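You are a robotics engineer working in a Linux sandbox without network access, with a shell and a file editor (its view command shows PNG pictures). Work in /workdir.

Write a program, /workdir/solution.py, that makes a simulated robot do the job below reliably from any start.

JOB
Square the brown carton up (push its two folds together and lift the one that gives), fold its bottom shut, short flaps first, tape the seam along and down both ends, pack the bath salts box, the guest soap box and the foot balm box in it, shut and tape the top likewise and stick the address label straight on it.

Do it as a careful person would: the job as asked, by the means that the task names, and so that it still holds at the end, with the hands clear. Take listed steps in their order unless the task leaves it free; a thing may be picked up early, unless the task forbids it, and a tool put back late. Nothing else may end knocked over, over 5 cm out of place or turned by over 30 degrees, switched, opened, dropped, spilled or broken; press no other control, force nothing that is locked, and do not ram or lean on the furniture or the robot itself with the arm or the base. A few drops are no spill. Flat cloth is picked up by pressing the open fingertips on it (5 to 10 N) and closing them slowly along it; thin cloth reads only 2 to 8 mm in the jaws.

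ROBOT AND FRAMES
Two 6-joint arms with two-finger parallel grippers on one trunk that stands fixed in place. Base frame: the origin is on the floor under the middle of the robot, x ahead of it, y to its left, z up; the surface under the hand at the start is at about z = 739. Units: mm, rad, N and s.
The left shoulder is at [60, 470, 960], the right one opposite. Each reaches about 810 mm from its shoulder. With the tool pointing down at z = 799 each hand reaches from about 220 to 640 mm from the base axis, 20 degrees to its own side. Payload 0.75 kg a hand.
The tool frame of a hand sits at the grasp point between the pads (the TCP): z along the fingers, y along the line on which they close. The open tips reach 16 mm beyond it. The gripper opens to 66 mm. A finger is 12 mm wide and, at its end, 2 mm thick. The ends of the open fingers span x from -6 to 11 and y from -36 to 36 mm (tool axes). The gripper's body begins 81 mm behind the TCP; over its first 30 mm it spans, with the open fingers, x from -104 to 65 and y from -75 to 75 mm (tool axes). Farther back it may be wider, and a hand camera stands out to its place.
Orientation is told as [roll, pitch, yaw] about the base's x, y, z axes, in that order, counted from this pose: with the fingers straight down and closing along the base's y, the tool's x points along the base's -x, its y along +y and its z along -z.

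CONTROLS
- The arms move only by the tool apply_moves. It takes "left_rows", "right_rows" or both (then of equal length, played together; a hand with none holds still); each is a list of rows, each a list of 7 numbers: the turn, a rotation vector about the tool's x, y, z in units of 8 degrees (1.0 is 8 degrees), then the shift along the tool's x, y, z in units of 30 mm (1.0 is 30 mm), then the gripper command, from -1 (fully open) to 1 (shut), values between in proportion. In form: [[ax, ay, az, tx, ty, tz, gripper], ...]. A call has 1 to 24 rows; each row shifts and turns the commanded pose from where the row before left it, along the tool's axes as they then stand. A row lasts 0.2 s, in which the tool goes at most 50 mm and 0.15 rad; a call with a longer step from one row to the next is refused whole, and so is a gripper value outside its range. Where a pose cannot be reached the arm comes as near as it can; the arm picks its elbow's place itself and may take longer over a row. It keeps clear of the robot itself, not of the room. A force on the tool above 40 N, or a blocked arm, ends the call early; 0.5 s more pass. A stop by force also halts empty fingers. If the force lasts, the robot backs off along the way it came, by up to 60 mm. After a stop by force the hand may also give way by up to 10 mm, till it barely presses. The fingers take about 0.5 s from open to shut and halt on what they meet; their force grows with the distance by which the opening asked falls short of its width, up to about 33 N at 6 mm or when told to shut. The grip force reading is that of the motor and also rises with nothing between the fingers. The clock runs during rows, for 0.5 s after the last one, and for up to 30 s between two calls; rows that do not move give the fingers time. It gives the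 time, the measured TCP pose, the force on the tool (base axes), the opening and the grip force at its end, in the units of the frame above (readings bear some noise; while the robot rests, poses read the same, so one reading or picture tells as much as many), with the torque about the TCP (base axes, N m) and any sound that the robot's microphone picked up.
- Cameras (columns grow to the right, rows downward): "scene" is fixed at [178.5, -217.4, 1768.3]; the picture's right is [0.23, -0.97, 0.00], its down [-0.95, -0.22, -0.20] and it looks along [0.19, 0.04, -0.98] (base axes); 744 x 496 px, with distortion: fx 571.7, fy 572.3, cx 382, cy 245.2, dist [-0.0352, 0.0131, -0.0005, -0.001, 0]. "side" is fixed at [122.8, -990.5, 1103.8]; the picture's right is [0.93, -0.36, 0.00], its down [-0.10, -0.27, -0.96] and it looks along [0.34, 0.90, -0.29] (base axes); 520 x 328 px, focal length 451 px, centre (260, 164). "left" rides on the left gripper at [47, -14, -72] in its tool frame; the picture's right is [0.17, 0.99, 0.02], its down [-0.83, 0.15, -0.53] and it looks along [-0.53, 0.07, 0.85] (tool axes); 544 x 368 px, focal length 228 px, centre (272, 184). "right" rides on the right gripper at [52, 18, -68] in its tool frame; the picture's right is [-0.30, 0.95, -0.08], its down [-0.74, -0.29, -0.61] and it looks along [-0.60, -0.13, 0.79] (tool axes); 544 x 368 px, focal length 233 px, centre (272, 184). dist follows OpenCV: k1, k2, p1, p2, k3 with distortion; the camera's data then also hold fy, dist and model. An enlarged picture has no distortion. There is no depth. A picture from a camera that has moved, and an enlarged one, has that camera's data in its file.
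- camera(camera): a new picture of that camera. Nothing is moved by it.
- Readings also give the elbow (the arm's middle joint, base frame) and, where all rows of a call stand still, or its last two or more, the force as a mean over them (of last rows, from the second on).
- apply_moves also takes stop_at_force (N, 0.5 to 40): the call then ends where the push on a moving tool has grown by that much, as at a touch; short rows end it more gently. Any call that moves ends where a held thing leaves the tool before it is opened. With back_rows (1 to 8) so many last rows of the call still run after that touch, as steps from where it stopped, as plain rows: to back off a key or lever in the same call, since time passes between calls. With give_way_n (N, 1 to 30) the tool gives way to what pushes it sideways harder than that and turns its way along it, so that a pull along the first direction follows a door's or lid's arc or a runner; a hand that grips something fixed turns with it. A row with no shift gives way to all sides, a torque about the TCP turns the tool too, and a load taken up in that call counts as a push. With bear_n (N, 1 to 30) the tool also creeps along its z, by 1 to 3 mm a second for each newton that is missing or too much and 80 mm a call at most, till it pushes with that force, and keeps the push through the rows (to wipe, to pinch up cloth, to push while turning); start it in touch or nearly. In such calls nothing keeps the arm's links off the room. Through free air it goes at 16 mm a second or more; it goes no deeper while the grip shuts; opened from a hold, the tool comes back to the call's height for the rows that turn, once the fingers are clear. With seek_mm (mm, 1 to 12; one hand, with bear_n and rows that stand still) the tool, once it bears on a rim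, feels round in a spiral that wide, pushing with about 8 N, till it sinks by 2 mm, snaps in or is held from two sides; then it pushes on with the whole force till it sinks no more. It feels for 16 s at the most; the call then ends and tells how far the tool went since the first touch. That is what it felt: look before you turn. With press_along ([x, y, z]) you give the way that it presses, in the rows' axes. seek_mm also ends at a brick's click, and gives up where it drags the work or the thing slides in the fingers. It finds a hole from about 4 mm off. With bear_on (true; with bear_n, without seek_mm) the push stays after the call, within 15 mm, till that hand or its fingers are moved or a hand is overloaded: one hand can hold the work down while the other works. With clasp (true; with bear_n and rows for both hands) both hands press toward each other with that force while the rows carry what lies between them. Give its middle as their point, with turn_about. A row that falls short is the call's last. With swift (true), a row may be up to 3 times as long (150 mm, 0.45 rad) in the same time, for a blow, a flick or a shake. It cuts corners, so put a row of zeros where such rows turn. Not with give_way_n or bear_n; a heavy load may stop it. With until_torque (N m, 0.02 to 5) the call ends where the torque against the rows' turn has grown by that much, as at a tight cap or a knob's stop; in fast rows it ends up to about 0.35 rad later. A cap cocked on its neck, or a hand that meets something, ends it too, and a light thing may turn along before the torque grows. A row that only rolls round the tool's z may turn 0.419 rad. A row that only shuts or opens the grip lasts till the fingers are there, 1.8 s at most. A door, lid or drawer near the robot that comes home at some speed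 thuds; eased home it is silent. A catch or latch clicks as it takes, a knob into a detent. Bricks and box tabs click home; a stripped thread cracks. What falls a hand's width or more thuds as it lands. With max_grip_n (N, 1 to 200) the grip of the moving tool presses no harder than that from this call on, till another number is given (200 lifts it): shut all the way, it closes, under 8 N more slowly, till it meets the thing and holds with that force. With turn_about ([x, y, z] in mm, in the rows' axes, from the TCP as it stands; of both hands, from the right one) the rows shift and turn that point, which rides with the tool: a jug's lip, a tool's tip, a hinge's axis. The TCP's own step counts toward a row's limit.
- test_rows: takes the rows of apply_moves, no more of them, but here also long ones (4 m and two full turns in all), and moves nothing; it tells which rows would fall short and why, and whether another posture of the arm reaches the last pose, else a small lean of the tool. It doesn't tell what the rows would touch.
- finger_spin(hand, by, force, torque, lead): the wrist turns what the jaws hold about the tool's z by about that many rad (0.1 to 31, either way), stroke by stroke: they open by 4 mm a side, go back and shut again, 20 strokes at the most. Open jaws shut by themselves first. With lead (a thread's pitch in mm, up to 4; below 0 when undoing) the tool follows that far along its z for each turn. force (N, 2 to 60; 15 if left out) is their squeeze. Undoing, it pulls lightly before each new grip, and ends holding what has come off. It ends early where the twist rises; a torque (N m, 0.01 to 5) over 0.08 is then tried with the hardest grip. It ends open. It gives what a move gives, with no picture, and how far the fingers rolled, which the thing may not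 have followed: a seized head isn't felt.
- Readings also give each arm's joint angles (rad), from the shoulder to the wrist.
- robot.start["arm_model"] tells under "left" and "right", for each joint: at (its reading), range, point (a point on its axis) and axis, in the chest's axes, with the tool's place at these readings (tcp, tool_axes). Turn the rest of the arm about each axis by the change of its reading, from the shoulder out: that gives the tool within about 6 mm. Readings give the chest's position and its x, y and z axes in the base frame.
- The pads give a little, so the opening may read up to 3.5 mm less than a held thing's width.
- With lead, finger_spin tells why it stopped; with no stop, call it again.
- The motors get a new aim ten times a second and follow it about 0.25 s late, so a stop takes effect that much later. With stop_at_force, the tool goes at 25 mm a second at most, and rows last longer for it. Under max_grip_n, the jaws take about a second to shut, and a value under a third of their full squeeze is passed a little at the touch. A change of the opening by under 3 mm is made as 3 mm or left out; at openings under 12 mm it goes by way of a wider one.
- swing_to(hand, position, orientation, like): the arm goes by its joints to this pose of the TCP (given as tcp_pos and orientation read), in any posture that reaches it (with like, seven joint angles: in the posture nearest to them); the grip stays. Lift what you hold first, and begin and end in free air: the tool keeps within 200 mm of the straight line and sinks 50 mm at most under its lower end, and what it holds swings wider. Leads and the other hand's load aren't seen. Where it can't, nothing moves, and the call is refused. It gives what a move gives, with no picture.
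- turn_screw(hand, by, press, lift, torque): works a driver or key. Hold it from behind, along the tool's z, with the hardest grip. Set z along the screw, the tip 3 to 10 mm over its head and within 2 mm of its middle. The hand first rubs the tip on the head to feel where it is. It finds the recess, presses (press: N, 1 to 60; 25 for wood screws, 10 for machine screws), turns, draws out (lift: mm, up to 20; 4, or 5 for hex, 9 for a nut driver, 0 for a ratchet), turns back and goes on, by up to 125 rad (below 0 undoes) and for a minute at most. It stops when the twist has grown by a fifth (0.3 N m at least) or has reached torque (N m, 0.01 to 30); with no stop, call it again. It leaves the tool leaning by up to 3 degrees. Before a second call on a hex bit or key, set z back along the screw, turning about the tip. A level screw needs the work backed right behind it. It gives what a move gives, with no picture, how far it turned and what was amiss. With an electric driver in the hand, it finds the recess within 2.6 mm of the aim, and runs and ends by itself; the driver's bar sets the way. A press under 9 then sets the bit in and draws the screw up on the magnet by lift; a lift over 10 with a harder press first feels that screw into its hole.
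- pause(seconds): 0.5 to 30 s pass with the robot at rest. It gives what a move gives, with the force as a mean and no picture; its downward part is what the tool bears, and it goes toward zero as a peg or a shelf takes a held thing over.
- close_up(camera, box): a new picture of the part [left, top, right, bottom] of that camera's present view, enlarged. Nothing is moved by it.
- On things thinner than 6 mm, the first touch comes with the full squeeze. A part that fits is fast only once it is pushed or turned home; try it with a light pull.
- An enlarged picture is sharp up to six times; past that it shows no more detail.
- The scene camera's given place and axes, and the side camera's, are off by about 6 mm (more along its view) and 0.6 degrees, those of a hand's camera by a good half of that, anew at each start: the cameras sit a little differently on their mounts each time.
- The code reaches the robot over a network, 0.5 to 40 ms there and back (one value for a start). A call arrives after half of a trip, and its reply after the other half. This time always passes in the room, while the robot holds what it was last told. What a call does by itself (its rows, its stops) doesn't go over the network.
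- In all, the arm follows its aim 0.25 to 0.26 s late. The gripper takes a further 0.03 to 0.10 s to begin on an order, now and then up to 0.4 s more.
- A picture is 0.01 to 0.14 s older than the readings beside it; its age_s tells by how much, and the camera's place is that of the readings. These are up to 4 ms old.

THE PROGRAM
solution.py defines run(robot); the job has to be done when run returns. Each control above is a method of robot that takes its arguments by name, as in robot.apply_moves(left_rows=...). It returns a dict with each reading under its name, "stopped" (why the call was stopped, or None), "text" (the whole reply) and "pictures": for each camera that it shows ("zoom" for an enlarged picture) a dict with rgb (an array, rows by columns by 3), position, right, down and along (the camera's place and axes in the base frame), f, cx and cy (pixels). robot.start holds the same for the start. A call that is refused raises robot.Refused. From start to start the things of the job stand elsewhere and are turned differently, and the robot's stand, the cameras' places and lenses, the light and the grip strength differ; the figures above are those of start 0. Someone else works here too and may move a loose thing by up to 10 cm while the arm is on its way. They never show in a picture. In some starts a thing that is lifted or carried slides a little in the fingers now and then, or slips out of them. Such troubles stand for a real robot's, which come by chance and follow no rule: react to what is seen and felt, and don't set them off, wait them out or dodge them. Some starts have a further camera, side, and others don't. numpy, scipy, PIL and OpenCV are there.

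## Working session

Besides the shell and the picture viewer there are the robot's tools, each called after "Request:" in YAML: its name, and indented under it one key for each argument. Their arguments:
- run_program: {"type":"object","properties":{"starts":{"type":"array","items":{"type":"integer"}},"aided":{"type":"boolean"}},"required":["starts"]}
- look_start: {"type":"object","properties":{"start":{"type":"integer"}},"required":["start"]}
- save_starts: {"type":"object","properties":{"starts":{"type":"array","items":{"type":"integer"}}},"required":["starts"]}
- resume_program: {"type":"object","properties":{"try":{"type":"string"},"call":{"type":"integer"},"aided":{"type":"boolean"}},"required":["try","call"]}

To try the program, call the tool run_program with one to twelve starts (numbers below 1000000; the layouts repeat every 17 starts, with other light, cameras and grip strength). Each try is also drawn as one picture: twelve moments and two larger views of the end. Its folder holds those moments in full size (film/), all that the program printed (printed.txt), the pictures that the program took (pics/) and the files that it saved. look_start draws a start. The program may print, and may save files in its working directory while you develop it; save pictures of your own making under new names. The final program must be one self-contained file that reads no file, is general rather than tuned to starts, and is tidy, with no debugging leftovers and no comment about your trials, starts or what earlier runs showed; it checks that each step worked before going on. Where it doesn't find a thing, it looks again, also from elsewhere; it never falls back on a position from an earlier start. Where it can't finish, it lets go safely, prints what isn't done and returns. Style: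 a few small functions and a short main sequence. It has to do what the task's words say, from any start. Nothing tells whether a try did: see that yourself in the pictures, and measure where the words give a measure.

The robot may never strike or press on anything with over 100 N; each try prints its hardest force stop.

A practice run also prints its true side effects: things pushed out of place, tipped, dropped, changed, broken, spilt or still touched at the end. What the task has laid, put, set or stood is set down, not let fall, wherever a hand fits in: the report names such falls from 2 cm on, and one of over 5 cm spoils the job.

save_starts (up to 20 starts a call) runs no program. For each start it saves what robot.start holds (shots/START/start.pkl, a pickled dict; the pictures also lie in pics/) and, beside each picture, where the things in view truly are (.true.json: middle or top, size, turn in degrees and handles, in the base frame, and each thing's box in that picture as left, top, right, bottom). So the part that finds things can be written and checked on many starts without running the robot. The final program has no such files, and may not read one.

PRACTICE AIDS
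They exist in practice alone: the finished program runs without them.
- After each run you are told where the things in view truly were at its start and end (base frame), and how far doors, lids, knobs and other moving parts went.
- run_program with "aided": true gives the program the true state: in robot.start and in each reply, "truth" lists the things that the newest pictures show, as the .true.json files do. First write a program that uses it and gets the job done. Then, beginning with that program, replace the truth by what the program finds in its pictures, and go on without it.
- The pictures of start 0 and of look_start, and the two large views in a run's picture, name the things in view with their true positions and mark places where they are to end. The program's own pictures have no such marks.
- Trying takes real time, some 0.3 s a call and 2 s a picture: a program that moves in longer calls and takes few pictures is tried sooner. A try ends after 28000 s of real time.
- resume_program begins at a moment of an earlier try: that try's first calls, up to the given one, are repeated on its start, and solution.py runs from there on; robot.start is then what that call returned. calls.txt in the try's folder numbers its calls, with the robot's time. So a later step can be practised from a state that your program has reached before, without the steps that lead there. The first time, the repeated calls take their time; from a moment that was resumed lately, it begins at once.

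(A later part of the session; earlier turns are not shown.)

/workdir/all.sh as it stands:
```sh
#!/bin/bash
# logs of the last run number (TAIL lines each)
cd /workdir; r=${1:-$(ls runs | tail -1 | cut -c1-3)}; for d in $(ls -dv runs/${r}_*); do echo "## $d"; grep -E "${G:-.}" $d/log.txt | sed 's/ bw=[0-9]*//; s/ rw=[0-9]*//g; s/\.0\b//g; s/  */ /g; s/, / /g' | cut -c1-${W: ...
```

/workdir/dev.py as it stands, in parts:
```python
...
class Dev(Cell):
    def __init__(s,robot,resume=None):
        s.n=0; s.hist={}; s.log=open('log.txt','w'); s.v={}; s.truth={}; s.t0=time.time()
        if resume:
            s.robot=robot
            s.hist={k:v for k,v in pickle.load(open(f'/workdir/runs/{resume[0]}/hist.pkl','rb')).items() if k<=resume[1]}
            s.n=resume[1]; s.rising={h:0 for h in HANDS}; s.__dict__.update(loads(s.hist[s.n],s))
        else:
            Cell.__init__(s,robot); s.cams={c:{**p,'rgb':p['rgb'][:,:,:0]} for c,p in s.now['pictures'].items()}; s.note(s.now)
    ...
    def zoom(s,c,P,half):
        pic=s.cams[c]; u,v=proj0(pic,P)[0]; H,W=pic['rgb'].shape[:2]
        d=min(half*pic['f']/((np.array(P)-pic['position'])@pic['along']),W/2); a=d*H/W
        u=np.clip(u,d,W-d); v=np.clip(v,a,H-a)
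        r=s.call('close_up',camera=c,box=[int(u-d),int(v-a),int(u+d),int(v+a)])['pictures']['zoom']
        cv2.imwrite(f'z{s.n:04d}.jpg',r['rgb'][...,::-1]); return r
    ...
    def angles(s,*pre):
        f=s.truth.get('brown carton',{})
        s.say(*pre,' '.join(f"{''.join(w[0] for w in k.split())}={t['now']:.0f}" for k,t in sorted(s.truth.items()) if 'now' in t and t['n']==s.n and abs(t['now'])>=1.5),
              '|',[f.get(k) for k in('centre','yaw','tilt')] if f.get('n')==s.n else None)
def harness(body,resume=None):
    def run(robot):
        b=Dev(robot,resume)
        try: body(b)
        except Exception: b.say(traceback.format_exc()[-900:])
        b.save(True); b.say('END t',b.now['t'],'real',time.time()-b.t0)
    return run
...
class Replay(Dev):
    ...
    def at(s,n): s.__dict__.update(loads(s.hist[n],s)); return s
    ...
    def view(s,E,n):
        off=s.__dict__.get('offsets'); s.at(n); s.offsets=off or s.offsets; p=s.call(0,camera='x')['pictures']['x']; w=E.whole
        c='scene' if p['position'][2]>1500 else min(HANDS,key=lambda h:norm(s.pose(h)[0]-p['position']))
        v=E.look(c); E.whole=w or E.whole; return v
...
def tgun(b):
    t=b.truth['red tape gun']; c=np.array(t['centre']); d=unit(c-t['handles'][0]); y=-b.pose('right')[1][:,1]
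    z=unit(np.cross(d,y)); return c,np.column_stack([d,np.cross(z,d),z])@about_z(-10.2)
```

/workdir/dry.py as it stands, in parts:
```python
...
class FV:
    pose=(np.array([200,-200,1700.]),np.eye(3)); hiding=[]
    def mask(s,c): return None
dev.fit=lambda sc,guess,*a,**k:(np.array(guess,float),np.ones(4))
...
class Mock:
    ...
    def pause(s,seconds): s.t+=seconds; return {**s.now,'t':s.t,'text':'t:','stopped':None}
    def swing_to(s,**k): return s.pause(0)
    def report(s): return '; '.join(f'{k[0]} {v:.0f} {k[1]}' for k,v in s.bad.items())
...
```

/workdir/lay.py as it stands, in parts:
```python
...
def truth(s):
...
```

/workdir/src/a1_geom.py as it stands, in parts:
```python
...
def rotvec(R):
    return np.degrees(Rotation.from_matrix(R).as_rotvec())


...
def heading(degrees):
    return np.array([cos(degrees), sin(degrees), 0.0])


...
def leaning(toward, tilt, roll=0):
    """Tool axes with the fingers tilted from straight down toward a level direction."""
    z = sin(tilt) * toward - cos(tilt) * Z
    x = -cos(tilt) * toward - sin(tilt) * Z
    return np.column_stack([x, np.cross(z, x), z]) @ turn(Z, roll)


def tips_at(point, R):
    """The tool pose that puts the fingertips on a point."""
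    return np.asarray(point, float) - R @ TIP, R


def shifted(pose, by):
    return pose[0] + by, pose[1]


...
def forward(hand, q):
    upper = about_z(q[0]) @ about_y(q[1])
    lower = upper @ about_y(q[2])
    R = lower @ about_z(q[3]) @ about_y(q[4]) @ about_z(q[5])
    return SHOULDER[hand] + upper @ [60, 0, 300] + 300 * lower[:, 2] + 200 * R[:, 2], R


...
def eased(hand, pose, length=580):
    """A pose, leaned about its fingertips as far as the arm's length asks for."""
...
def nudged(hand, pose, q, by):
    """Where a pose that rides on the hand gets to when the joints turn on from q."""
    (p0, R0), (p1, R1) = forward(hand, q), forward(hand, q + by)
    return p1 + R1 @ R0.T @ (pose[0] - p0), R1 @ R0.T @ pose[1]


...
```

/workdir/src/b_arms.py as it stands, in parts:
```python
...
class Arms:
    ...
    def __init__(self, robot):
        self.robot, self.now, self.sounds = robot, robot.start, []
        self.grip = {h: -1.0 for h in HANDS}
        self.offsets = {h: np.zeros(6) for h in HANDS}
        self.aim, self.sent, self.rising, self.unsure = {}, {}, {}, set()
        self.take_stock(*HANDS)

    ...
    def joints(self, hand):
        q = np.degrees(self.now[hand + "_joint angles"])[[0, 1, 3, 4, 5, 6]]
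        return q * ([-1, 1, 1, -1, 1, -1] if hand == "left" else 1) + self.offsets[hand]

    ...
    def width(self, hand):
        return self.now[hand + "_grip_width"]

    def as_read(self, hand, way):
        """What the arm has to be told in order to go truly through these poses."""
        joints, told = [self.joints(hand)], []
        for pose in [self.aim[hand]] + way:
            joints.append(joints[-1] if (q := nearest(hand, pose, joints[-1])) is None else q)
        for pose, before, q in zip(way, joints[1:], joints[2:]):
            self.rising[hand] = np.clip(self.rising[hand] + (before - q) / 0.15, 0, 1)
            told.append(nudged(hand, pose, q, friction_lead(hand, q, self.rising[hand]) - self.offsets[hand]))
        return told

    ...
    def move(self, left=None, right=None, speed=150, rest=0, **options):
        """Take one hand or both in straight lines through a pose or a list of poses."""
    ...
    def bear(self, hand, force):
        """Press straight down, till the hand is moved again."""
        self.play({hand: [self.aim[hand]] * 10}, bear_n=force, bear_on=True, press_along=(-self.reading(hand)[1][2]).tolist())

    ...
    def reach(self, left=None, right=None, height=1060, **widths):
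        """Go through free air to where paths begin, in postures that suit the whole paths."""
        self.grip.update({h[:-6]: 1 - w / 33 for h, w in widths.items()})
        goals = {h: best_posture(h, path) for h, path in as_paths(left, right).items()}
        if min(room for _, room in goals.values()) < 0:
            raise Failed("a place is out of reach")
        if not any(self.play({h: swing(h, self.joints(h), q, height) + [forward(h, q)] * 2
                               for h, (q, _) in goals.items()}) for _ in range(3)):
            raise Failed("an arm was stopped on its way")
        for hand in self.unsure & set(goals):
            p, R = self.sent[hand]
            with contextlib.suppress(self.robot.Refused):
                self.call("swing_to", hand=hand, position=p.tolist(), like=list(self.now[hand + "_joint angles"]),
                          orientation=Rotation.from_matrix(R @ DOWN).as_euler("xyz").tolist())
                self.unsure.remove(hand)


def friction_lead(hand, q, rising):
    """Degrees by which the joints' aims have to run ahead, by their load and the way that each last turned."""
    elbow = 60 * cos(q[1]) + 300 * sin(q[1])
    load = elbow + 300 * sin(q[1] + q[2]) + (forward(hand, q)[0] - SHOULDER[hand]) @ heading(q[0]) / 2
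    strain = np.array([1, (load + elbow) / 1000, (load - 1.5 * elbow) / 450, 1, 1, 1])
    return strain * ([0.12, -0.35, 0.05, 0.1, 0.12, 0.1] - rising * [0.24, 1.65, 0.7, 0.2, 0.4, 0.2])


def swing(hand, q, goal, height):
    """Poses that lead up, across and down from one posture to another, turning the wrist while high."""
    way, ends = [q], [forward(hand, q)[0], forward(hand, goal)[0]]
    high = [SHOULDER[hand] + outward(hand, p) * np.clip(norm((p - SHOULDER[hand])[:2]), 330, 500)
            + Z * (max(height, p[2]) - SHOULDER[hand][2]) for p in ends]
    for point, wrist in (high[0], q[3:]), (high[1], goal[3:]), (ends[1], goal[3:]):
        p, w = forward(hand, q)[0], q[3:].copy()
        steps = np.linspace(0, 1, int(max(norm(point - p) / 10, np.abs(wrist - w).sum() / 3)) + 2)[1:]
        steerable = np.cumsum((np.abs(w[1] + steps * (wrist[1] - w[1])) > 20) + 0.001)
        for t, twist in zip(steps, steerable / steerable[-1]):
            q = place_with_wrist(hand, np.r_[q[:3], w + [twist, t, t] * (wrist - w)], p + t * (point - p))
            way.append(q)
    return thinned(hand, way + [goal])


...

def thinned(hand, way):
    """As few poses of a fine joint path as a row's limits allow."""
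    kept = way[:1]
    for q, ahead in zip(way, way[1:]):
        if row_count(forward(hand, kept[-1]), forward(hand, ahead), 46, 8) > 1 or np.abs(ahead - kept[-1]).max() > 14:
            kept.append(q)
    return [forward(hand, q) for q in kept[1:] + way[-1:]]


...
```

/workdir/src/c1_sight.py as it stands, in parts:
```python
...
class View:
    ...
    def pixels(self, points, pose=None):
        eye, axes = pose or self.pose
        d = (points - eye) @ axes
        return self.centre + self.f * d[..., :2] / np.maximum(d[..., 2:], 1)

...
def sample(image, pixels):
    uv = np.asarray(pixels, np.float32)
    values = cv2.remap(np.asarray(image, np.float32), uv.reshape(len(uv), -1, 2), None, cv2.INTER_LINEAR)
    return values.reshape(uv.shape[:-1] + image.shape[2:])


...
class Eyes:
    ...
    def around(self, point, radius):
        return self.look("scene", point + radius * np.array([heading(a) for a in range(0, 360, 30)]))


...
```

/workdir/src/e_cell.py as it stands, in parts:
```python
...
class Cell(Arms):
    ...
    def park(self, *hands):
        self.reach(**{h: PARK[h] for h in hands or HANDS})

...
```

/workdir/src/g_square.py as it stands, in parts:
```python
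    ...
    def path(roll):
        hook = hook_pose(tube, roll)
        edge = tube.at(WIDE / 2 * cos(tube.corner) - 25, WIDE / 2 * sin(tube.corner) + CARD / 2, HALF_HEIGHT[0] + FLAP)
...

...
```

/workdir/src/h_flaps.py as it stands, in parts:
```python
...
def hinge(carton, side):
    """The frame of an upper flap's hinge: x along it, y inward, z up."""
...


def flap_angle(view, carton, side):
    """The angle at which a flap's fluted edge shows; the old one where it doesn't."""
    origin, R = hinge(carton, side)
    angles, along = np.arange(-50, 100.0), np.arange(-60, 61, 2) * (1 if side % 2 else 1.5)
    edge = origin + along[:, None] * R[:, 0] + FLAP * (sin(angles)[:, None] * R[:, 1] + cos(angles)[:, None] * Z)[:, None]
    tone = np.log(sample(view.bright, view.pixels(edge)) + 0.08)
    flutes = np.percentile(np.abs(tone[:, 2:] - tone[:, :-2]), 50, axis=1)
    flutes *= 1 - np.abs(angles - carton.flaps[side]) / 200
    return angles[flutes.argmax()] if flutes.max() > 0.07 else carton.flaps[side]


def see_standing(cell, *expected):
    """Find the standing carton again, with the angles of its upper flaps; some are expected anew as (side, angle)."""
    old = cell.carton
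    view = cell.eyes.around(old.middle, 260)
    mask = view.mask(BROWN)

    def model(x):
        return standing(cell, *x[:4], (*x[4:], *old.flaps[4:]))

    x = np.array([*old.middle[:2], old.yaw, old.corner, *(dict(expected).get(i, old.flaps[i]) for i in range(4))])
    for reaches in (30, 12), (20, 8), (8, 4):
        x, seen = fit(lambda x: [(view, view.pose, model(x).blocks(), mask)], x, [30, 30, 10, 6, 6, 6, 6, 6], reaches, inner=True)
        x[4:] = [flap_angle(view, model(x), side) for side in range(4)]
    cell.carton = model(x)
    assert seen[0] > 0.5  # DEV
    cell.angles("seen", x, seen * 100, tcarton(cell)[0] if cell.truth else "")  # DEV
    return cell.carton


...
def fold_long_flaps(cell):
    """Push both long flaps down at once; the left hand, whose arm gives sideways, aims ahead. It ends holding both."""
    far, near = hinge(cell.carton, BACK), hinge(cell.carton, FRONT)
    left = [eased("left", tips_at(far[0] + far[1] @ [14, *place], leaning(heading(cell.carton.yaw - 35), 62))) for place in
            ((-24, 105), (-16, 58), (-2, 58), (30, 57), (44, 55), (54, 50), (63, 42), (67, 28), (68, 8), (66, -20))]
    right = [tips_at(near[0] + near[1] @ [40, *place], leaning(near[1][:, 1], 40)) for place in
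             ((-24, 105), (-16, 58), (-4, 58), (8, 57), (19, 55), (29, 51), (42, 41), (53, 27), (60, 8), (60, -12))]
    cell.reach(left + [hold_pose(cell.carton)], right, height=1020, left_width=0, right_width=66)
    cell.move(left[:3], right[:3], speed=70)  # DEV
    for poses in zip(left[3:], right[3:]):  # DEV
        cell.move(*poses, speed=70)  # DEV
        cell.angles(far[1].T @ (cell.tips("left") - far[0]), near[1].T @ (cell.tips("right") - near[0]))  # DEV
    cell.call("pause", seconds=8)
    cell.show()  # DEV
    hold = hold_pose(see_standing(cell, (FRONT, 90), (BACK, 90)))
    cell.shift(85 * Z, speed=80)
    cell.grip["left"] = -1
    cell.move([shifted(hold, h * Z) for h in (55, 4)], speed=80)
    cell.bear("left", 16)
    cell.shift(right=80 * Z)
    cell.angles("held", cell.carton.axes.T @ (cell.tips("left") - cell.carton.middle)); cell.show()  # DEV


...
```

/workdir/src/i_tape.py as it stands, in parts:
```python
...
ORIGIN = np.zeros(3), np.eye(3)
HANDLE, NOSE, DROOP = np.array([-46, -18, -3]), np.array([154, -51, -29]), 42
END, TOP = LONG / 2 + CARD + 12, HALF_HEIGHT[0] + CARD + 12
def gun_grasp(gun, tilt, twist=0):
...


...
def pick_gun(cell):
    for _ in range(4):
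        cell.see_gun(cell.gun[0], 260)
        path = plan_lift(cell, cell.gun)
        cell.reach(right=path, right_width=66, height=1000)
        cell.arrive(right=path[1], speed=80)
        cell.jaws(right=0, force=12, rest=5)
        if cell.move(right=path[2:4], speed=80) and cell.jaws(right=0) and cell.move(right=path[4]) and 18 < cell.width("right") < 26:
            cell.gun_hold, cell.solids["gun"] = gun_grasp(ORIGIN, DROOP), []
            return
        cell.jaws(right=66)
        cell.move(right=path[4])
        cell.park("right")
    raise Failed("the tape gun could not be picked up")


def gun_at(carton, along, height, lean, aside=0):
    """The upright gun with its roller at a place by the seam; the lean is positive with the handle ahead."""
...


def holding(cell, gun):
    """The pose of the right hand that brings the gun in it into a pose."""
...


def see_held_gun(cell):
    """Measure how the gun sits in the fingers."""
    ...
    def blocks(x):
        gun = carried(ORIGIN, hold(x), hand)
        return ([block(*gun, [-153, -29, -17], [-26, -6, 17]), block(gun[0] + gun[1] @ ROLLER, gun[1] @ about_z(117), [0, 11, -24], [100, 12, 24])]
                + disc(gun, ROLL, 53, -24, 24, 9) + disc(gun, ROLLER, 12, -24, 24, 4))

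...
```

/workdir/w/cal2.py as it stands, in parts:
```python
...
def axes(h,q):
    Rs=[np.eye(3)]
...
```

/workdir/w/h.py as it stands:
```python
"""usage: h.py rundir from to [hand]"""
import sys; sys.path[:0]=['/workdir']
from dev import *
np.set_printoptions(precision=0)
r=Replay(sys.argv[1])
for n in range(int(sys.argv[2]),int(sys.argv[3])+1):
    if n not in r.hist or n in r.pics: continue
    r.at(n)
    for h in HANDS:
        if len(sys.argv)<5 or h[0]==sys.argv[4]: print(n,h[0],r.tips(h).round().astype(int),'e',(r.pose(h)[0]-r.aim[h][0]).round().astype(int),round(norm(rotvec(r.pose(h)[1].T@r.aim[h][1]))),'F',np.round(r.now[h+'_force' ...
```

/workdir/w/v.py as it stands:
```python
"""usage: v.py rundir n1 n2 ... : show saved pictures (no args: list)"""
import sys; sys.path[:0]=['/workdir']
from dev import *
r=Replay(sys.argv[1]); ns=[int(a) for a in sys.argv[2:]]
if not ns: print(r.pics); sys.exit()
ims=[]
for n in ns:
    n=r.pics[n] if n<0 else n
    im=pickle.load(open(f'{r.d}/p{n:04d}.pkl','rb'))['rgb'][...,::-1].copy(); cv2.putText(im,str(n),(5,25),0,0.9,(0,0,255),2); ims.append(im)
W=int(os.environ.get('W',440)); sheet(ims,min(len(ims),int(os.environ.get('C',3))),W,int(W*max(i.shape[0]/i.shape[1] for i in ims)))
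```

View /workdir/w/a.png

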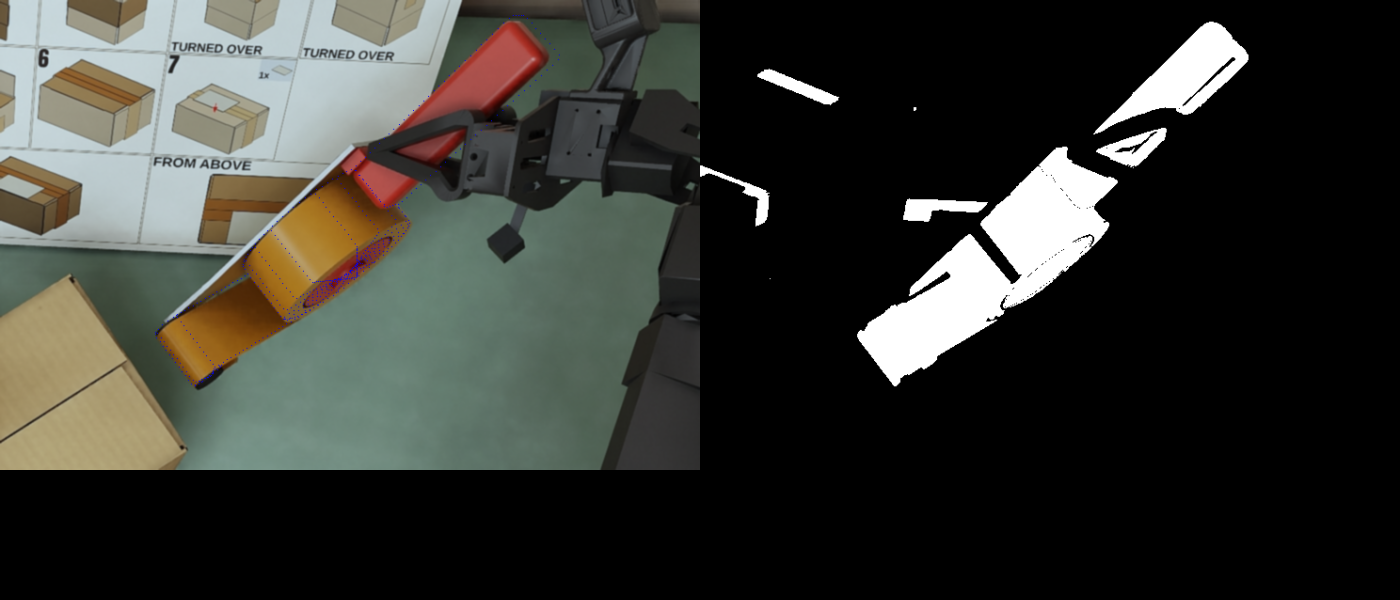

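```bash
cd /workdir && python3 - <<'E'
s=open('src/i_tape.py').read()
s=s.replace("[-153, -29, -17], [-26, -6, 17]","[-150, -28, -15], [-28, -7, 15]")
s=s.replace('''            cell.gun_hold, cell.solids["gun"] = gun_grasp(ORIGIN, DROOP), []
''','''            cell.gun_hold, cell.solids["gun"], cell.sag["right"] = shifted(gun_grasp(ORIGIN, DROOP), [-10, 0, -4]), [], 7
''')
s+='''

def roller_path(cell, steps):
    return [holding(cell, gun_at(cell.carton, *step)) for step in steps]


READY = [(END + 40, 40, -40)]
UP_AND_OVER = [(END + 6, 22, -40), (END - 15, 22, -40), (END - 14, 52, -40), (END - 14, TOP + 3, -40),
               (98, TOP - 4, -35), (85, TOP - 15, -20), (40, TOP - 15, 0)]
ALONG = [(-20, TOP - 15, 12), (-70, TOP - 15, 22)]
OVER_AND_DOWN = [(-108, TOP - 15, 40), (-END - 2, TOP - 12, 56), (-END + 4, 40, 62), (-END + 14, 36, 62), (-END + 14, -2, 62)]


def steady_pose(carton):
    """The left hand on the far flap, beside the gun's way."""
    return eased("left", tips_at(carton.at(0, 48, HALF_HEIGHT[0] + CARD), leaning(heading(carton.yaw - 45), 62)), 595)


def press_down(cell, pose, force):
    cell.move([shifted(pose, h * Z) for h in (30, 3)], speed=100)
    cell.bear("left", force)


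def roll(cell, steps):
    for step in steps:  # DEV
        cell.move(right=roller_path(cell, [step]), speed=50)  # DEV
        T = tgun(cell); cell.angles(np.array(step), cell.carton.axes.T @ (T[0] + T[1] @ ROLLER - cell.carton.middle), cell.carton.axes.T @ rotvec(T[1] @ gun_at(cell.carton, *step)[1].T), cell.truth["red tape gun"]["n"] - cell.n)  # DEV


def tape_seam(cell):
    cell.reach(right=roller_path(cell, READY + UP_AND_OVER + ALONG + OVER_AND_DOWN), height=1080)
    see_held_gun(cell)
    roll(cell, UP_AND_OVER)
    cell.zoom("side", cell.carton.at(110, 0, 30), 130)  # DEV
    steady = steady_pose(cell.carton)
    away = shifted(steady, 40 * Z + 130 * heading(cell.carton.yaw + 135))
    cell.grip["left"] = 1
    cell.move([shifted(cell.aim["left"], 40 * Z), away])
    see_held_gun(cell)
    roll(cell, ALONG)
    press_down(cell, steady, 14)
    see_held_gun(cell)
    roll(cell, OVER_AND_DOWN)
    cell.zoom("side", cell.carton.at(-110, 0, 30), 130)  # DEV
    roll(cell, [(-END + 8, -2, 50), (-END + 8, -2, 40), (-END + 8, -2, 34), (-END - 30, 5, 40), (-END - 60, 30, 40)])
    cell.move([shifted(steady, 30 * Z), away])
'''
open('src/i_tape.py','w').write(s)
s=open('src/b_arms.py').read()
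s=s.replace('''        self.grip = {h: -1.0 for h in HANDS}
''','''        self.grip, self.sag = {h: -1.0 for h in HANDS}, {h: 0 for h in HANDS}
''').replace("told.append(nudged(hand, pose, q, friction_lead(hand, q, self.rising[hand]) - self.offsets[hand]))","""lead = friction_lead(hand, q, self.rising[hand]) - self.offsets[hand]
            told.append(shifted(nudged(hand, pose, q, lead), self.sag[hand] * Z))""")
open('src/b_arms.py','w').write(s)
d=open('dev.py').read()
d=d.replace("s.rising={h:0 for h in HANDS};","s.rising={h:0 for h in HANDS}; s.sag=dict(s.rising);")
d=d.replace("""if 'now' in t and t['n']==s.n and abs(t['now'])>=1.5),""","""if 'now' in t and t['n']==s.n and abs(t['now'])>=1.5 and not(getattr(s,'quiet',0) and abs(t['now']-90)<3.5)),""")
open('dev.py','w').write(d)
E
cat > solution.py <<'E'
import sys; sys.path.insert(0,'/workdir')
from dev import *
def body(b):
    b.sag['right']=7; b.quiet=1
    tape_seam(b)
    b.park('left'); b.reach(right=roller_path(b,READY),height=1180); b.eyes.around(b.carton.middle,180)
run=harness(body,('079_start0',306))
E
sed -i 's/    def mask(s,c): return None/    def mask(s,c): return 0/' dry.py; python3 dry.py
```

```text
dry t=37 calls=27 
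```

Request:
resume_program:
  try: "079_start0"
  call: 306
  aided: true

```text
start 0: the program ran to its end; ended at 581 s after 35 calls; force stops 1, the hardest at 40 N; side effects: gift gun is still touched; picture: runs/080_start0/film.png
truly, at the start (base frame, mm): brown carton middle [380.0, -240.0, 741.0], turned -55.0 degrees; bath salts box middle [356.0, 133.0, 757.0], turned 112.0 degrees; brown carton inside top [344.0, -265.0, 817.0], turned -55.0 degrees; guest soap box middle [286.0, -2.0, 753.0], turned -20.0 degrees; foot balm box middle [250.0, 121.0, 755.0], turned -87.0 degrees; address label middle [499.0, 56.0, 814.0], turned -52.0 degrees; brown carton back bottom flap middle [393.0, -413.0, 750.0], turned to 0.0 degrees (shut 90.0, open 0.0); label feeder middle [519.0, 72.0, 776.0], turned -52.0 degrees; brown carton back wall middle [466.0, -363.0, 750.0], turned to 178.0 degrees (shut 90.0, open 0.0); brown carton right bottom flap middle [416.0, -440.0, 743.0], turned to -0.0 degrees (shut 90.0, open 0.0); brown carton front bottom flap middle [307.0, -290.0, 741.0], turned to 0.0 degrees (shut 90.0, open 0.0); brown carton left bottom flap middle [290.0, -259.0, 747.0], turned to 0.0 degrees (shut 90.0, open 0.0); brown carton left top flap middle [430.0, -162.0, 747.0], turned to 0.0 degrees (shut 90.0, open 0.0); brown carton left wall middle [360.0, -211.0, 747.0], turned to 2.0 degrees (shut 90.0, open 0.0); brown carton back top flap middle [539.0, -312.0, 750.0], turned to 0.0 degrees (shut 90.0, open 0.0); brown carton front top flap middle [453.0, -189.0, 741.0], turned to 0.0 degrees (shut 90.0, open 0.0)
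truly, at the end (base frame, mm): brown carton middle [264.0, -153.0, 865.0], turned -55.0 degrees; bath salts box middle [356.0, 133.0, 757.0], turned 112.0 degrees; brown carton inside top [326.0, -109.0, 910.0], turned -55.0 degrees; guest soap box middle [379.0, 299.0, 753.0], turned 180.0 degrees; foot balm box middle [250.0, 121.0, 755.0], turned -87.0 degrees; address label middle [499.0, 56.0, 814.0], turned -52.0 degrees; red tape gun middle [634.0, -396.0, 977.0], turned 138.0 degrees; carton leaflet middle [765.0, -246.0, 871.0], turned -80.0 degrees; brown carton right wall middle [393.0, -203.0, 865.0], turned to 87.4 degrees (shut 90.0, open 0.0); brown carton right bottom flap middle [372.0, -171.0, 912.0], turned to 89.8 degrees (shut 90.0, open 0.0); brown carton right top flap middle [393.0, -203.0, 780.0], turned to 0.0 degrees (shut 90.0, open 0.0); brown carton back bottom flap middle [370.0, -86.0, 942.0], turned to 46.0 degrees (shut 90.0, open 0.0)
truly, parts that move: brown carton back bottom flap turns from 90 (shut) to 0 (open) degrees: 0 at the start, 0 to 90.3 on the way, 46 at the end; brown carton back wall turns from 90 (shut) to 0 (open) degrees: 178 at the start, 87.6 to 178 on the way, 87.6 at the end; brown carton right bottom flap turns from 90 (shut) to 0 (open) degrees: -0 at the start, -0 to 129.4 on the way, 89.8 at the end; brown carton front bottom flap turns from 90 (shut) to 0 (open) degrees: 0 at the start, 0 to 90.3 on the way, 31 at the end; brown carton left bottom flap turns from 90 (shut) to 0 (open) degrees: 0 at the start, 0 to 90.2 on the way, 89.1 at the end; brown carton left top flap turns from 90 (shut) to 0 (open) degrees: 0 at the start, -0.2 to 0 on the way, -0.2 at the end; brown carton left wall turns from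 90 (shut) to 0 (open) degrees: 2 at the start, 2 to 92.4 on the way, 92.4 at the end; brown carton back top flap turns from 90 (shut) to 0 (open) degrees: 0 at the start, -0.4 to 0.2 on the way, -0.2 at the end
```

```bash
cd /workdir && TAIL=50 W=200 ./all.sh; W=520 python3 w/v.py 080_start0 -5 -4 -3 -2 -1
```

```text
## runs/080_start0
[307] STOP ['stopped in row 3 (right hand): the force on the tool passed its limit at 40 N (the readings are from after the stop); the commanded pose is now the measured one']
[310] hold [-56.9 -18. -7.8] [ -0.8 -41.4 0.2] [83.8]
[311] [131.6 22. -40. ] [132.8 -3.8 16.2] [-0.8 -0.1 0.7] 0 bbf=84 fbf=83 | [[360 -240 865] -46 90]
[312] [110.6 22. -40. ] [122.5 -5. 12.1] [-0.2 -1.5 0.2] 0 bbf=84 fbf=83 | [[360 -240 866] -46 90]
[313] [111.6 52. -40. ] [122.2 -4.3 43.8] [ 0.1 -1.2 0.7] 0 bbf=84 fbf=83 | [[360 -239 866] -46 90]
[314] [111.6 69.2 -40. ] [116.9 -3.6 62.4] [-0.1 -0.4 0.3] 0 bbf=83 fbf=82 | [[360 -240 865] -46 90]
[315] [ 98. 62.2 -35. ] [107.5 -3.2 57. ] [-0.1 -1.1 0.6] 0 bbf=83 fbf=82 | [[356 -236 865] -46 90]
[316] [ 85. 51.2 -20. ] [106.2 -2.9 54.2] [ 0.9 -1.3 -0.8] 0 bbf=83 fbf=82 | [[356 -236 865] -46 90]
[317] [40. 51.2 0. ] [73.9 -2.9 54.9] [ 0.3 -4.5 1.2] 0 bbf=83 fbf=82 | [[333 -213 865] -45 90]
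[320] hold [-57.1 -18.1 -6.3] [ -0.9 -42.2 -0.3] [76.1]
[321] [-20. 51.2 12. ] [-22.8 -5. 46.1] [-1.6 0.3 0.3] 0 bbf=53 fbf=53 | [[258 -143 865] -42 90]
[322] [-70. 51.2 22. ] [-70.3 -2. 53.6] [-0.5 0.4 0.4] 0 bbf=51 fbf=35 rbf=101 | [[260 -137 865] -39 90]
[325] hold [-52.3 -16.1 -8.6] [ -0.5 -42.2 0. ] [83.1]
[326] [-108. 51.2 40. ] [-104.6 -4.1 45.5] [-1.6 0.4 0.1] 0 bbf=47 fbf=30 rbf=103 | [[259 -137 865] -40 90]
[327] [-127.6 54.2 56. ] [-125.7 -10.7 48.2] [-2.9 1.1 -1.8] 0 bbf=47 fbf=29 rbf=97 | [[259 -137 865] -40 90]
[328] [-121.6 40. 62. ] [-123.6 -7.4 38.6] [-2.1 0.7 -1.1] 0 bbf=49 fbf=29 rbf=107 | [[257 -131 865] -42 90]
[329] [-111.6 36. 62. ] [-119.2 -9.1 29.6] [-2.1 1.3 -1. ] 0 bbf=49 fbf=29 rbf=114 | [[257 -130 865] -42 90]
[330] [-111.6 -2. 62. ] [-108.5 -7.3 28.4] [-3.5 -5.1 -0.3] 0 bbf=50 fbf=30 rbf=120 | [[257 -129 865] -43 90]
[332] [-117.6 -2. 50. ] [-117.2 -8.4 12.3] [-3.1 -2.9 -0.6] 0 bbf=50 fbf=32 rbf=127 | [[256 -130 865] -43 90]
[333] [-117.6 -2. 40. ] [-119.2 -9.4 7. ] [-3.3 -2. -0.8] 0 bbf=50 fbf=32 ftf=2 rbf=129 | [[256 -130 865] -43 90]
[334] [-117.6 -2. 34. ] [-130.9 -8. 4. ] [-2.8 0.6 -0.2] 0 bbf=50 fbf=32 ftf=2 rbf=114 | [[256 -130 865] -43 90]
[335] [-155.6 5. 40. ] [-150.9 -10.1 4.9] [-3.4 0.2 -1.2] 0 bbf=50 fbf=32 ftf=2 rbf=96 | [[256 -130 865] -43 90]
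[336] [-185.6 30. 40. ] [-180.5 -8.4 25.9] [-2.8 0.2 -1.7] 0 bbf=50 fbf=31 ftf=2 rbf=96 | [[256 -130 865] -43 90]
[341] END t 581 real 104.8
```

View /workdir/w/a.png

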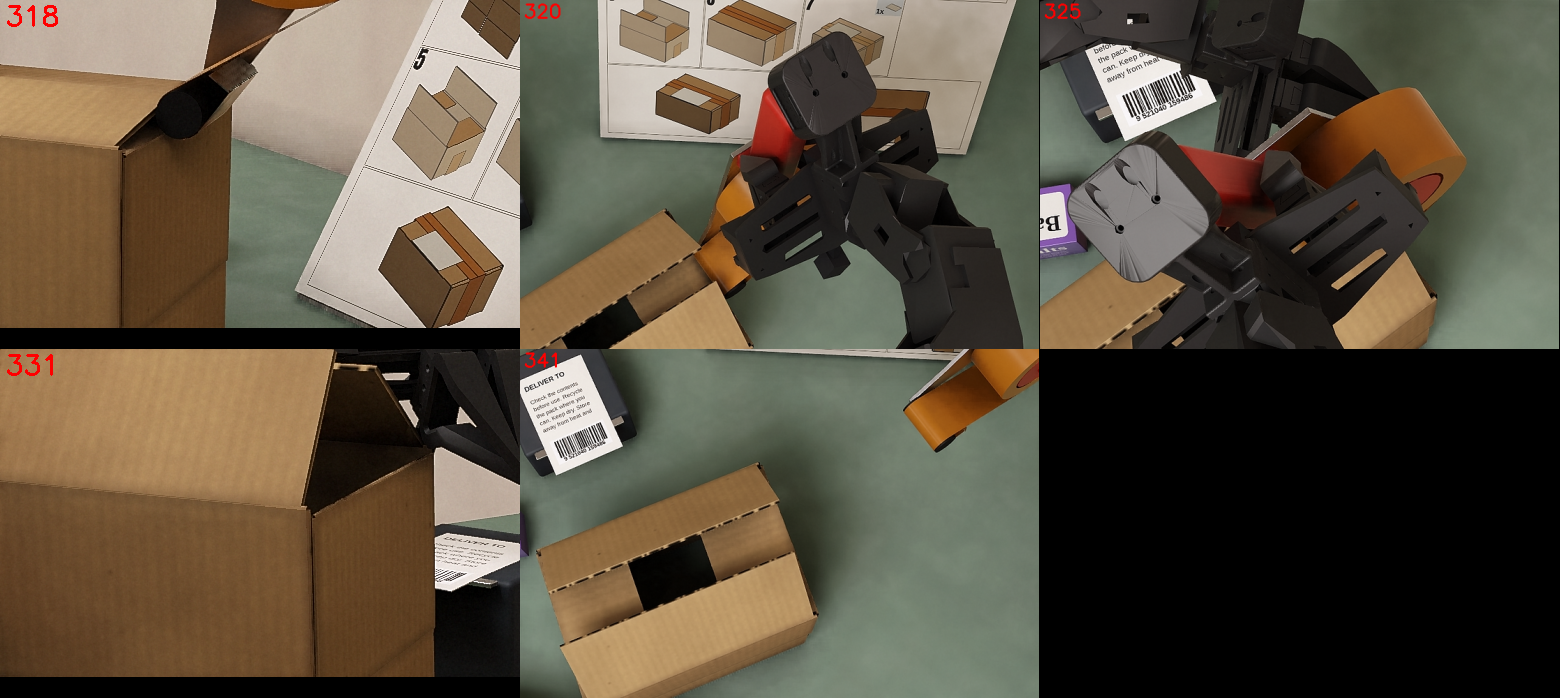

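```bash
cd /workdir && python3 w/h.py 080_start0 305 317; sed -n '305,309p' runs/080_start0/calls.txt | cut -c1-600
```

```text
305 l [ 369 -140  923] e [ 1 -1  0] 1 F [ 1 -2 17] q [-68  42  62  30  35 -42] w 65.8
305 r [ 648 -394 1012] e [ 0 -3 -8] 1 F [-12   3  -6] q [-10  46  44  58  87 -40] w 21.8
306 l [ 369 -140  923] e [ 1 -1  0] 1 F [ 1 -2 17] q [-68  42  62  30  35 -42] w 65.8
306 r [ 648 -394 1012] e [ 0 -3 -8] 1 F [-12   3  -6] q [-10  46  44  58  87 -40] w 21.8
307 l [ 370 -142  927] e [0 0 0] 0 F [1 0 4] q [-68  42  61  31  35 -42] w 66.1
307 r [ 616 -399  969] e [0 0 0] 0 F [-8  2 -5] q [-11  43  56  57  88 -41] w 21.8
308 l [ 370 -143  928] e [0 0 1] 0 F [ 0 -4  5] q [-68  42  61  31  35 -42] w 66.1
308 r [ 649 -391 1036] e [ 1  0 15] 1 F [-9  2 -6] q [-10  45  41  59  88 -37] w 21.8
309 l [ 370 -143  928] e [0 0 1] 0 F [ 1 -6  5] q [-68  42  61  31  35 -42] w 66.1
309 r [ 649 -391 1025] e [1 0 4] 1 F [ 0  0 -2] q [-10  46  42  59  88 -38] w 21.8
311 l [ 370 -143  928] e [0 0 1] 0 F [ 2 -5  5] q [-68  42  61  31  35 -42] w 66.1
311 r [ 632 -371 1005] e [ 0 -2 -6] 2 F [14 -3 -5] q [ -9  40  56  59  83 -44] w 21.8
312 l [ 370 -143  928] e [ 0 -1  2] 0 F [ 2 -6  5] q [-68  42  61  31  35 -42] w 66.1
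312 r [ 619 -364 1006] e [  2 -10  -5] 2 F [15 -4 -4] q [ -8  36  63  59  80 -48] w 21.8
313 l [ 370 -143  929] e [0 0 2] 0 F [ 1 -5  5] q [-68  42  61  31  35 -42] w 66.1
313 r [ 620 -363 1036] e [ 3 -9 -5] 1 F [ 4 -1 -8] q [ -8  36  58  59  83 -43] w 21.8
314 l [ 370 -143  929] e [0 0 2] 0 F [ 2 -5  5] q [-68  42  61  31  35 -42] w 66.1
314 r [ 619 -361 1053] e [ 1 -6 -5] 1 F [ 3  0 -7] q [ -8  35  56  59  84 -40] w 21.8
315 l [ 370 -143  929] e [0 0 2] 0 F [ 2 -5  5] q [-68  42  61  31  35 -42] w 66.1
315 r [ 603 -345 1061] e [ 3 -7 -3] 1 F [13 -2 -2] q [ -5  29  64  57  79 -44] w 21.8
316 l [ 370 -143  929] e [0 0 2] 0 F [ 1 -6  6] q [-68  42  61  31  35 -42] w 66.1
316 r [ 569 -321 1089] e [  7 -19   6] 2 F [13 -4  3] q [  0  14  79  49  66 -49] w 21.8
317 l [ 370 -143  929] e [0 0 2] 0 F [ 1 -5  4] q [-68  42  61  31  35 -42] w 66.1
317 r [ 496 -246 1111] e [ 10 -18   6] 3 F [10 -1  3] q [ 19  -4  95  26  46 -41] w 21.8
305 524.2 s apply_moves
306 524.3 s close_up
307 525.4 s apply_moves
308 527.4 s apply_moves
309 528.1 s swing_to
```

```bash
cd /workdir && python3 - <<'E'
s=open('src/b_arms.py').read()
s=s.replace("self.grip, self.sag =","self.grip, self.load =")
s=s.replace("""lead = friction_lead(hand, q, self.rising[hand]) - self.offsets[hand]
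            told.append(shifted(nudged(hand, pose, q, lead), self.sag[hand] * Z))""","told.append(nudged(hand, pose, q, friction_lead(hand, q, self.rising[hand], self.load[hand]) - self.offsets[hand]))")
a=s.index('def friction_lead'); b=s.index('def swing')
s=s[:a]+'''def friction_lead(hand, q, rising, load):
    """Degrees by which the joints' aims have to run ahead, by what they bear and the way that each last turned."""
    elbow = 60 * cos(q[1]) + 300 * sin(q[1])
    levers = elbow + 300 * sin(q[1] + q[2]) + (forward(hand, q)[0] - SHOULDER[hand]) @ heading(q[0]) / 2
    strain = np.array([1, (levers + elbow) / 1000, (levers - 1.5 * elbow) / 450, 1, 1, 1])
    return (strain * ([0.12, -0.35, 0.05, 0.1, 0.12, 0.1] - rising * [0.24, 1.65, 0.7, 0.2, 0.4, 0.2])
            - load * (0.16 + 0.1 * rising) * [0, 1, 0, 0, 0, 0])


'''+s[b:]
s=s.replace("def swing(hand, q, goal, height):","def swing(hand, q, goal, height, pace):").replace("thinned(hand, way + [goal])","thinned(hand, way + [goal], pace)")
s=s.replace("swing(h, self.joints(h), q, height)","swing(h, self.joints(h), q, height, 0.5 if self.load[h] else 1)")
s=s.replace("def thinned(hand, way):","def thinned(hand, way, pace):").replace("ahead), 46, 8) > 1 or np.abs(ahead - kept[-1]).max() > 14:","ahead), 46 * pace, 8 * pace) > 1 or np.abs(ahead - kept[-1]).max() > 14 * pace:")
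open('src/b_arms.py','w').write(s)
s=open('src/i_tape.py').read()
s=s.replace('cell.sag["right"]','cell.load["right"]').replace("[-10, 0, -4]), [], 7","[-10, 0, -4]), [], 4.3")
s=s.replace("(END - 14, TOP + 3, -40),\n               (98, TOP - 4, -35), (85, TOP - 15, -20)","(END - 14, TOP + 7, -40),\n               (94, TOP + 4, -35), (85, TOP - 15, -20)")
s=s.replace("    see_held_gun(cell)\n    roll(cell, UP_AND","    cell.bear(\"left\", 16)\n    see_standing(cell)\n    see_held_gun(cell)\n    roll(cell, UP_AND")
open('src/i_tape.py','w').write(s)
s=open('src/h_flaps.py').read()
a=s.index('def flap_angle'); b=s.index('def see_standing')
s=s[:a]+'''def flap_angle(view, carton, side):
    """The angle at which a flap's fluted edge shows; the old one where it doesn't."""
    (origin, R), old = hinge(carton, side), carton.flaps[side]
    angles, along = np.arange(old - 30, min(old + 30, 100)), np.arange(-60, 61, 2) * (1 if side % 2 else 1.5)
    edge = origin + along[:, None] * R[:, 0] + FLAP * (sin(angles)[:, None] * R[:, 1] + cos(angles)[:, None] * Z)[:, None]
    tone = np.log(sample(view.bright, view.pixels(edge)) + 0.08)
    flutes = np.percentile(np.abs(tone[:, 2:] - tone[:, :-2]), 50, axis=1) * (1 - np.abs(angles - old) / 200)
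    return angles[flutes.argmax()] if flutes.max() > 0.07 else old


'''+s[b:]
s=s.replace('''    for reaches in (30, 12), (20, 8), (8, 4):
        x, seen = fit(lambda x: [(view, view.pose, model(x).blocks(), mask)], x, [30, 30, 10, 6, 6, 6, 6, 6], reaches, inner=True)
        x[4:] = [flap_angle(view, model(x), side) for side in range(4)]
''','''    shut = x[4] == x[6] == 90
    for reaches in (30, 12), (20, 8), (8, 4):
        x, seen = fit(lambda x: [(view, view.pose, model(x).blocks(), mask)], x, [30, 30, 10, 6] + [0.01 if shut else 6] * 4, reaches, inner=True)
        x[4:] = [90 if shut else flap_angle(view, model(x), side) for side in range(4)]
''')
open('src/h_flaps.py','w').write(s)
E
sed -i 's/s.sag=dict/s.load=dict/' dev.py; sed -i "s/b.sag\['right'\]=7/b.load['right']=4.3/" solution.py; python3 dry.py
```

```text
dry t=45 calls=29 
```

Request:
resume_program:
  try: "079_start0"
  call: 306
  aided: true

```text
start 0: the program ran to its end; ended at 588 s after 36 calls; force stops 0; side effects: gift gun is still touched; picture: runs/081_start0/film.png
truly, at the start (base frame, mm): brown carton middle [380.0, -240.0, 741.0], turned -55.0 degrees; bath salts box middle [356.0, 133.0, 757.0], turned 112.0 degrees; brown carton inside top [344.0, -265.0, 817.0], turned -55.0 degrees; guest soap box middle [286.0, -2.0, 753.0], turned -20.0 degrees; foot balm box middle [250.0, 121.0, 755.0], turned -87.0 degrees; address label middle [499.0, 56.0, 814.0], turned -52.0 degrees; brown carton back bottom flap middle [393.0, -413.0, 750.0], turned to 0.0 degrees (shut 90.0, open 0.0); label feeder middle [519.0, 72.0, 776.0], turned -52.0 degrees; brown carton back wall middle [466.0, -363.0, 750.0], turned to 178.0 degrees (shut 90.0, open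 0.0); brown carton right bottom flap middle [416.0, -440.0, 743.0], turned to -0.0 degrees (shut 90.0, open 0.0); brown carton front bottom flap middle [307.0, -290.0, 741.0], turned to 0.0 degrees (shut 90.0, open 0.0); brown carton left bottom flap middle [290.0, -259.0, 747.0], turned to 0.0 degrees (shut 90.0, open 0.0); brown carton left top flap middle [430.0, -162.0, 747.0], turned to 0.0 degrees (shut 90.0, open 0.0); brown carton left wall middle [360.0, -211.0, 747.0], turned to 2.0 degrees (shut 90.0, open 0.0); brown carton back top flap middle [539.0, -312.0, 750.0], turned to 0.0 degrees (shut 90.0, open 0.0); brown carton front top flap middle [453.0, -189.0, 741.0], turned to 0.0 degrees (shut 90.0, open 0.0)
truly, at the end (base frame, mm): brown carton middle [367.0, -243.0, 865.0], turned -44.0 degrees; bath salts box middle [356.0, 133.0, 757.0], turned 112.0 degrees; brown carton inside top [420.0, -188.0, 910.0], turned -44.0 degrees; guest soap box middle [379.0, 299.0, 753.0], turned 180.0 degrees; foot balm box middle [250.0, 121.0, 755.0], turned -87.0 degrees; address label middle [499.0, 56.0, 814.0], turned -52.0 degrees; red tape gun middle [636.0, -400.0, 981.0], turned 139.0 degrees; brown carton right wall middle [503.0, -268.0, 865.0], turned to 87.5 degrees (shut 90.0, open 0.0); brown carton right bottom flap middle [476.0, -240.0, 912.0], turned to 90.2 degrees (shut 90.0, open 0.0); carton leaflet middle [765.0, -246.0, 871.0], turned -80.0 degrees; brown carton right top flap middle [503.0, -268.0, 780.0], turned to 0.0 degrees (shut 90.0, open 0.0); brown carton back bottom flap middle [451.0, -165.0, 916.0], turned to 90.3 degrees (shut 90.0, open 0.0); brown carton front bottom flap middle [393.0, -216.0, 916.0], turned to 90.3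 degrees (shut 90.0, open 0.0); brown carton back wall middle [477.0, -137.0, 865.0], turned to 92.5 degrees (shut 90.0, open 0.0); brown carton left bottom flap middle [368.0, -140.0, 912.0], turned to 90.1 degrees (shut 90.0, open 0.0); brown carton front top flap middle [367.0, -243.0, 776.0], turned to 0.3 degrees (shut 90.0, open 0.0)
truly, parts that move: brown carton back bottom flap turns from 90 (shut) to 0 (open) degrees: 0 at the start, 0 to 90.3 on the way, 90.3 at the end; brown carton back wall turns from 90 (shut) to 0 (open) degrees: 178 at the start, 92.5 to 178 on the way, 92.5 at the end; brown carton right bottom flap turns from 90 (shut) to 0 (open) degrees: -0 at the start, -0 to 90.2 on the way, 90.2 at the end; brown carton front bottom flap turns from 90 (shut) to 0 (open) degrees: 0 at the start, 0 to 90.3 on the way, 90.3 at the end; brown carton left bottom flap turns from 90 (shut) to 0 (open) degrees: 0 at the start, 0 to 90.2 on the way, 90.1 at the end; brown carton left top flap turns from 90 (shut) to 0 (open) degrees: 0 at the start, -0.2 to 0 on the way, -0.2 at the end; brown carton left wall turns from 90 (shut) to 0 (open) degrees: 2 at the start, 2 to 87.5 on the way, 87.5 at the end; brown carton back top flap turns from 90 (shut) to 0 (open) degrees: 0 at the start, 0 to 0 on the way, 0 at the end
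```

```bash
cd /workdir && TAIL=50 W=200 ./all.sh; W=520 python3 w/v.py 081_start0 -5 -2 -1
```

```text
## runs/081_start0
[309] seen [ 419.5 -190.1 -43.8 87.9 90. 90. 90. 90. ] [91.7] [ 423. -189.2 865. ] | [[368 -242 865] -44 90]
[310] hold [-56.9 -18. -7.9] [ -1. -41.5 0.4] [85.6]
[311] [131.6 22. -40. ] [133.9 0.3 17.9] [ 0.6 -1.1 0.7] 0 | [[368 -242 865] -44 90]
[312] [110.6 22. -40. ] [127.1 -2.7 14.9] [ 1.4 -2.9 0.5] 0 | [[368 -242 865] -44 90]
[313] [111.6 52. -40. ] [127.6 -4.1 42.1] [ 1.1 -3.3 1. ] 0 | [[367 -242 865] -44 90]
[314] [111.6 73.2 -40. ] [115.2 -2.8 69.1] [ 0.4 -1.5 1.3] 0 | [[367 -242 865] -44 90]
[315] [ 94. 70.2 -35. ] [96.6 1. 68. ] [ 0.9 -1.1 0.9] 0 | [[367 -242 865] -44 90]
[316] STOP ['heard: rip']
[316] [ 85. 51.2 -20. ] [83. 0.6 61.4] [ 0.2 0.5 -0. ] 0 | [[367 -242 865] -44 90]
[317] STOP ['heard: rip']
[317] [40. 51.2 0. ] [35.8 1.3 61.2] [0.5 0.8 0.7] 0 | [[367 -243 865] -44 90]
[320] hold [-59.8 -17.5 -7.1] [ -0.7 -41.4 0.6] [79.1]
[321] STOP ['heard: rip rip']
[321] [-20. 51.2 12. ] [-23. -1.1 61. ] [0.3 0.3 0.4] 0 | [[367 -243 865] -44 90]
[322] STOP ['heard: rip']
[322] [-70. 51.2 22. ] [-67.9 1.2 60.7] [ 0.2 -0.3 0.9] 0 | [[367 -243 865] -44 90]
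[325] hold [-56.8 -15.9 -7.4] [ -0.2 -42.1 1.5] [54.5]
[326] STOP ['heard: rip rip']
[326] [-108. 51.2 40. ] [-100.6 -3.1 60.4] [-1.7 -1.6 0.1] 0 | [[367 -243 865] -44 90]
[327] [-127.6 54.2 56. ] [-131.6 -8.2 49.1] [-1.5 1.1 -1.5] 0 | [[367 -243 865] -44 90]
[328] [-121.6 40. 62. ] [-124. -3.9 35.8] [-1. 1.1 -0.9] 0 | [[367 -243 865] -44 90]
[329] [-111.6 36. 62. ] [-125.5 -6.5 29.4] [-0.8 2.5 -0.9] 0 | [[367 -243 865] -44 90]
[330] [-111.6 -2. 62. ] [-122.9 -6.1 -7.7] [-0.5 2. -1.1] 0 | [[367 -243 865] -44 90]
[332] [-117.6 -2. 50. ] [-123.4 -5.6 -3.6] [-0.6 1.3 -1.4] 0 | [[367 -243 865] -44 90]
[333] [-117.6 -2. 40. ] [-125.6 -5.9 -4.5] [-0.8 1.6 -1.1] 0 | [[367 -243 865] -44 90]
[334] [-117.6 -2. 34. ] [-129.2 -4.1 -4.2] [-0.5 2.3 -0.7] 0 | [[367 -243 865] -44 90]
[335] [-155.6 5. 40. ] [-157.8 -8.5 2.1] [-1.6 0.9 -1. ] 0 | [[367 -243 865] -44 90]
[336] [-185.6 30. 40. ] [-188.2 -6.7 28.1] [-1.4 0.9 -1.2] 0 | [[367 -243 865] -44 90]
[340] STOP ['heard: snap']
[342] END t 587.5 real 101.8
```

View /workdir/w/a.png

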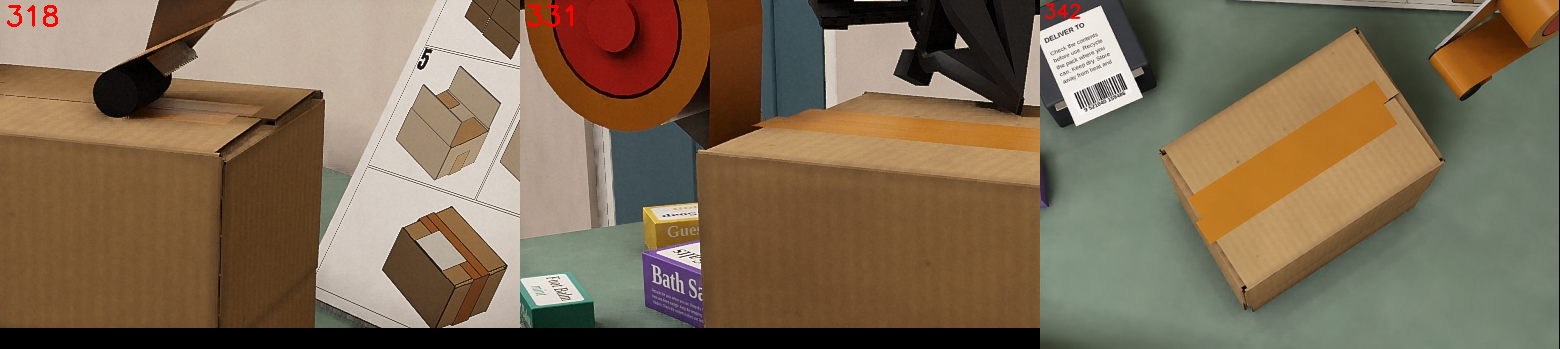

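```bash
cd /workdir
python3 - <<'E'
s=open('src/i_tape.py').read()
s=s.replace('cell.truth["red tape gun"]["n"] - cell.n)','"M", 10 * cell.carton.axes[:, 1] @ cell.now["right_moment"], cell.width("right"))')
open('src/i_tape.py','w').write(s)
E
cat > solution.py <<'E'
import sys; sys.path.insert(0,'/workdir')
from dev import *
def body(b):
    b.sounds.clear(); a=-46
    roll(b,[(135,22,a),(120,22,a)])
    for x in range(110,80,-4):
        roll(b,[(x,22,a)])
        if b.sounds: break
    b.zoom('side',b.carton.at(110,0,20),90)
    roll(b,[(x,38,a),(x,54,a)]); b.zoom('side',b.carton.at(110,0,20),90)
    roll(b,[(x+8,66,a),(110,75,-40),(94,70,-35),(85,51,-20)]); b.zoom('side',b.carton.at(110,0,20),90)
run=harness(body,('081_start0',311))
E
python3 dry.py
```

```text
dry t=6 calls=16 
```

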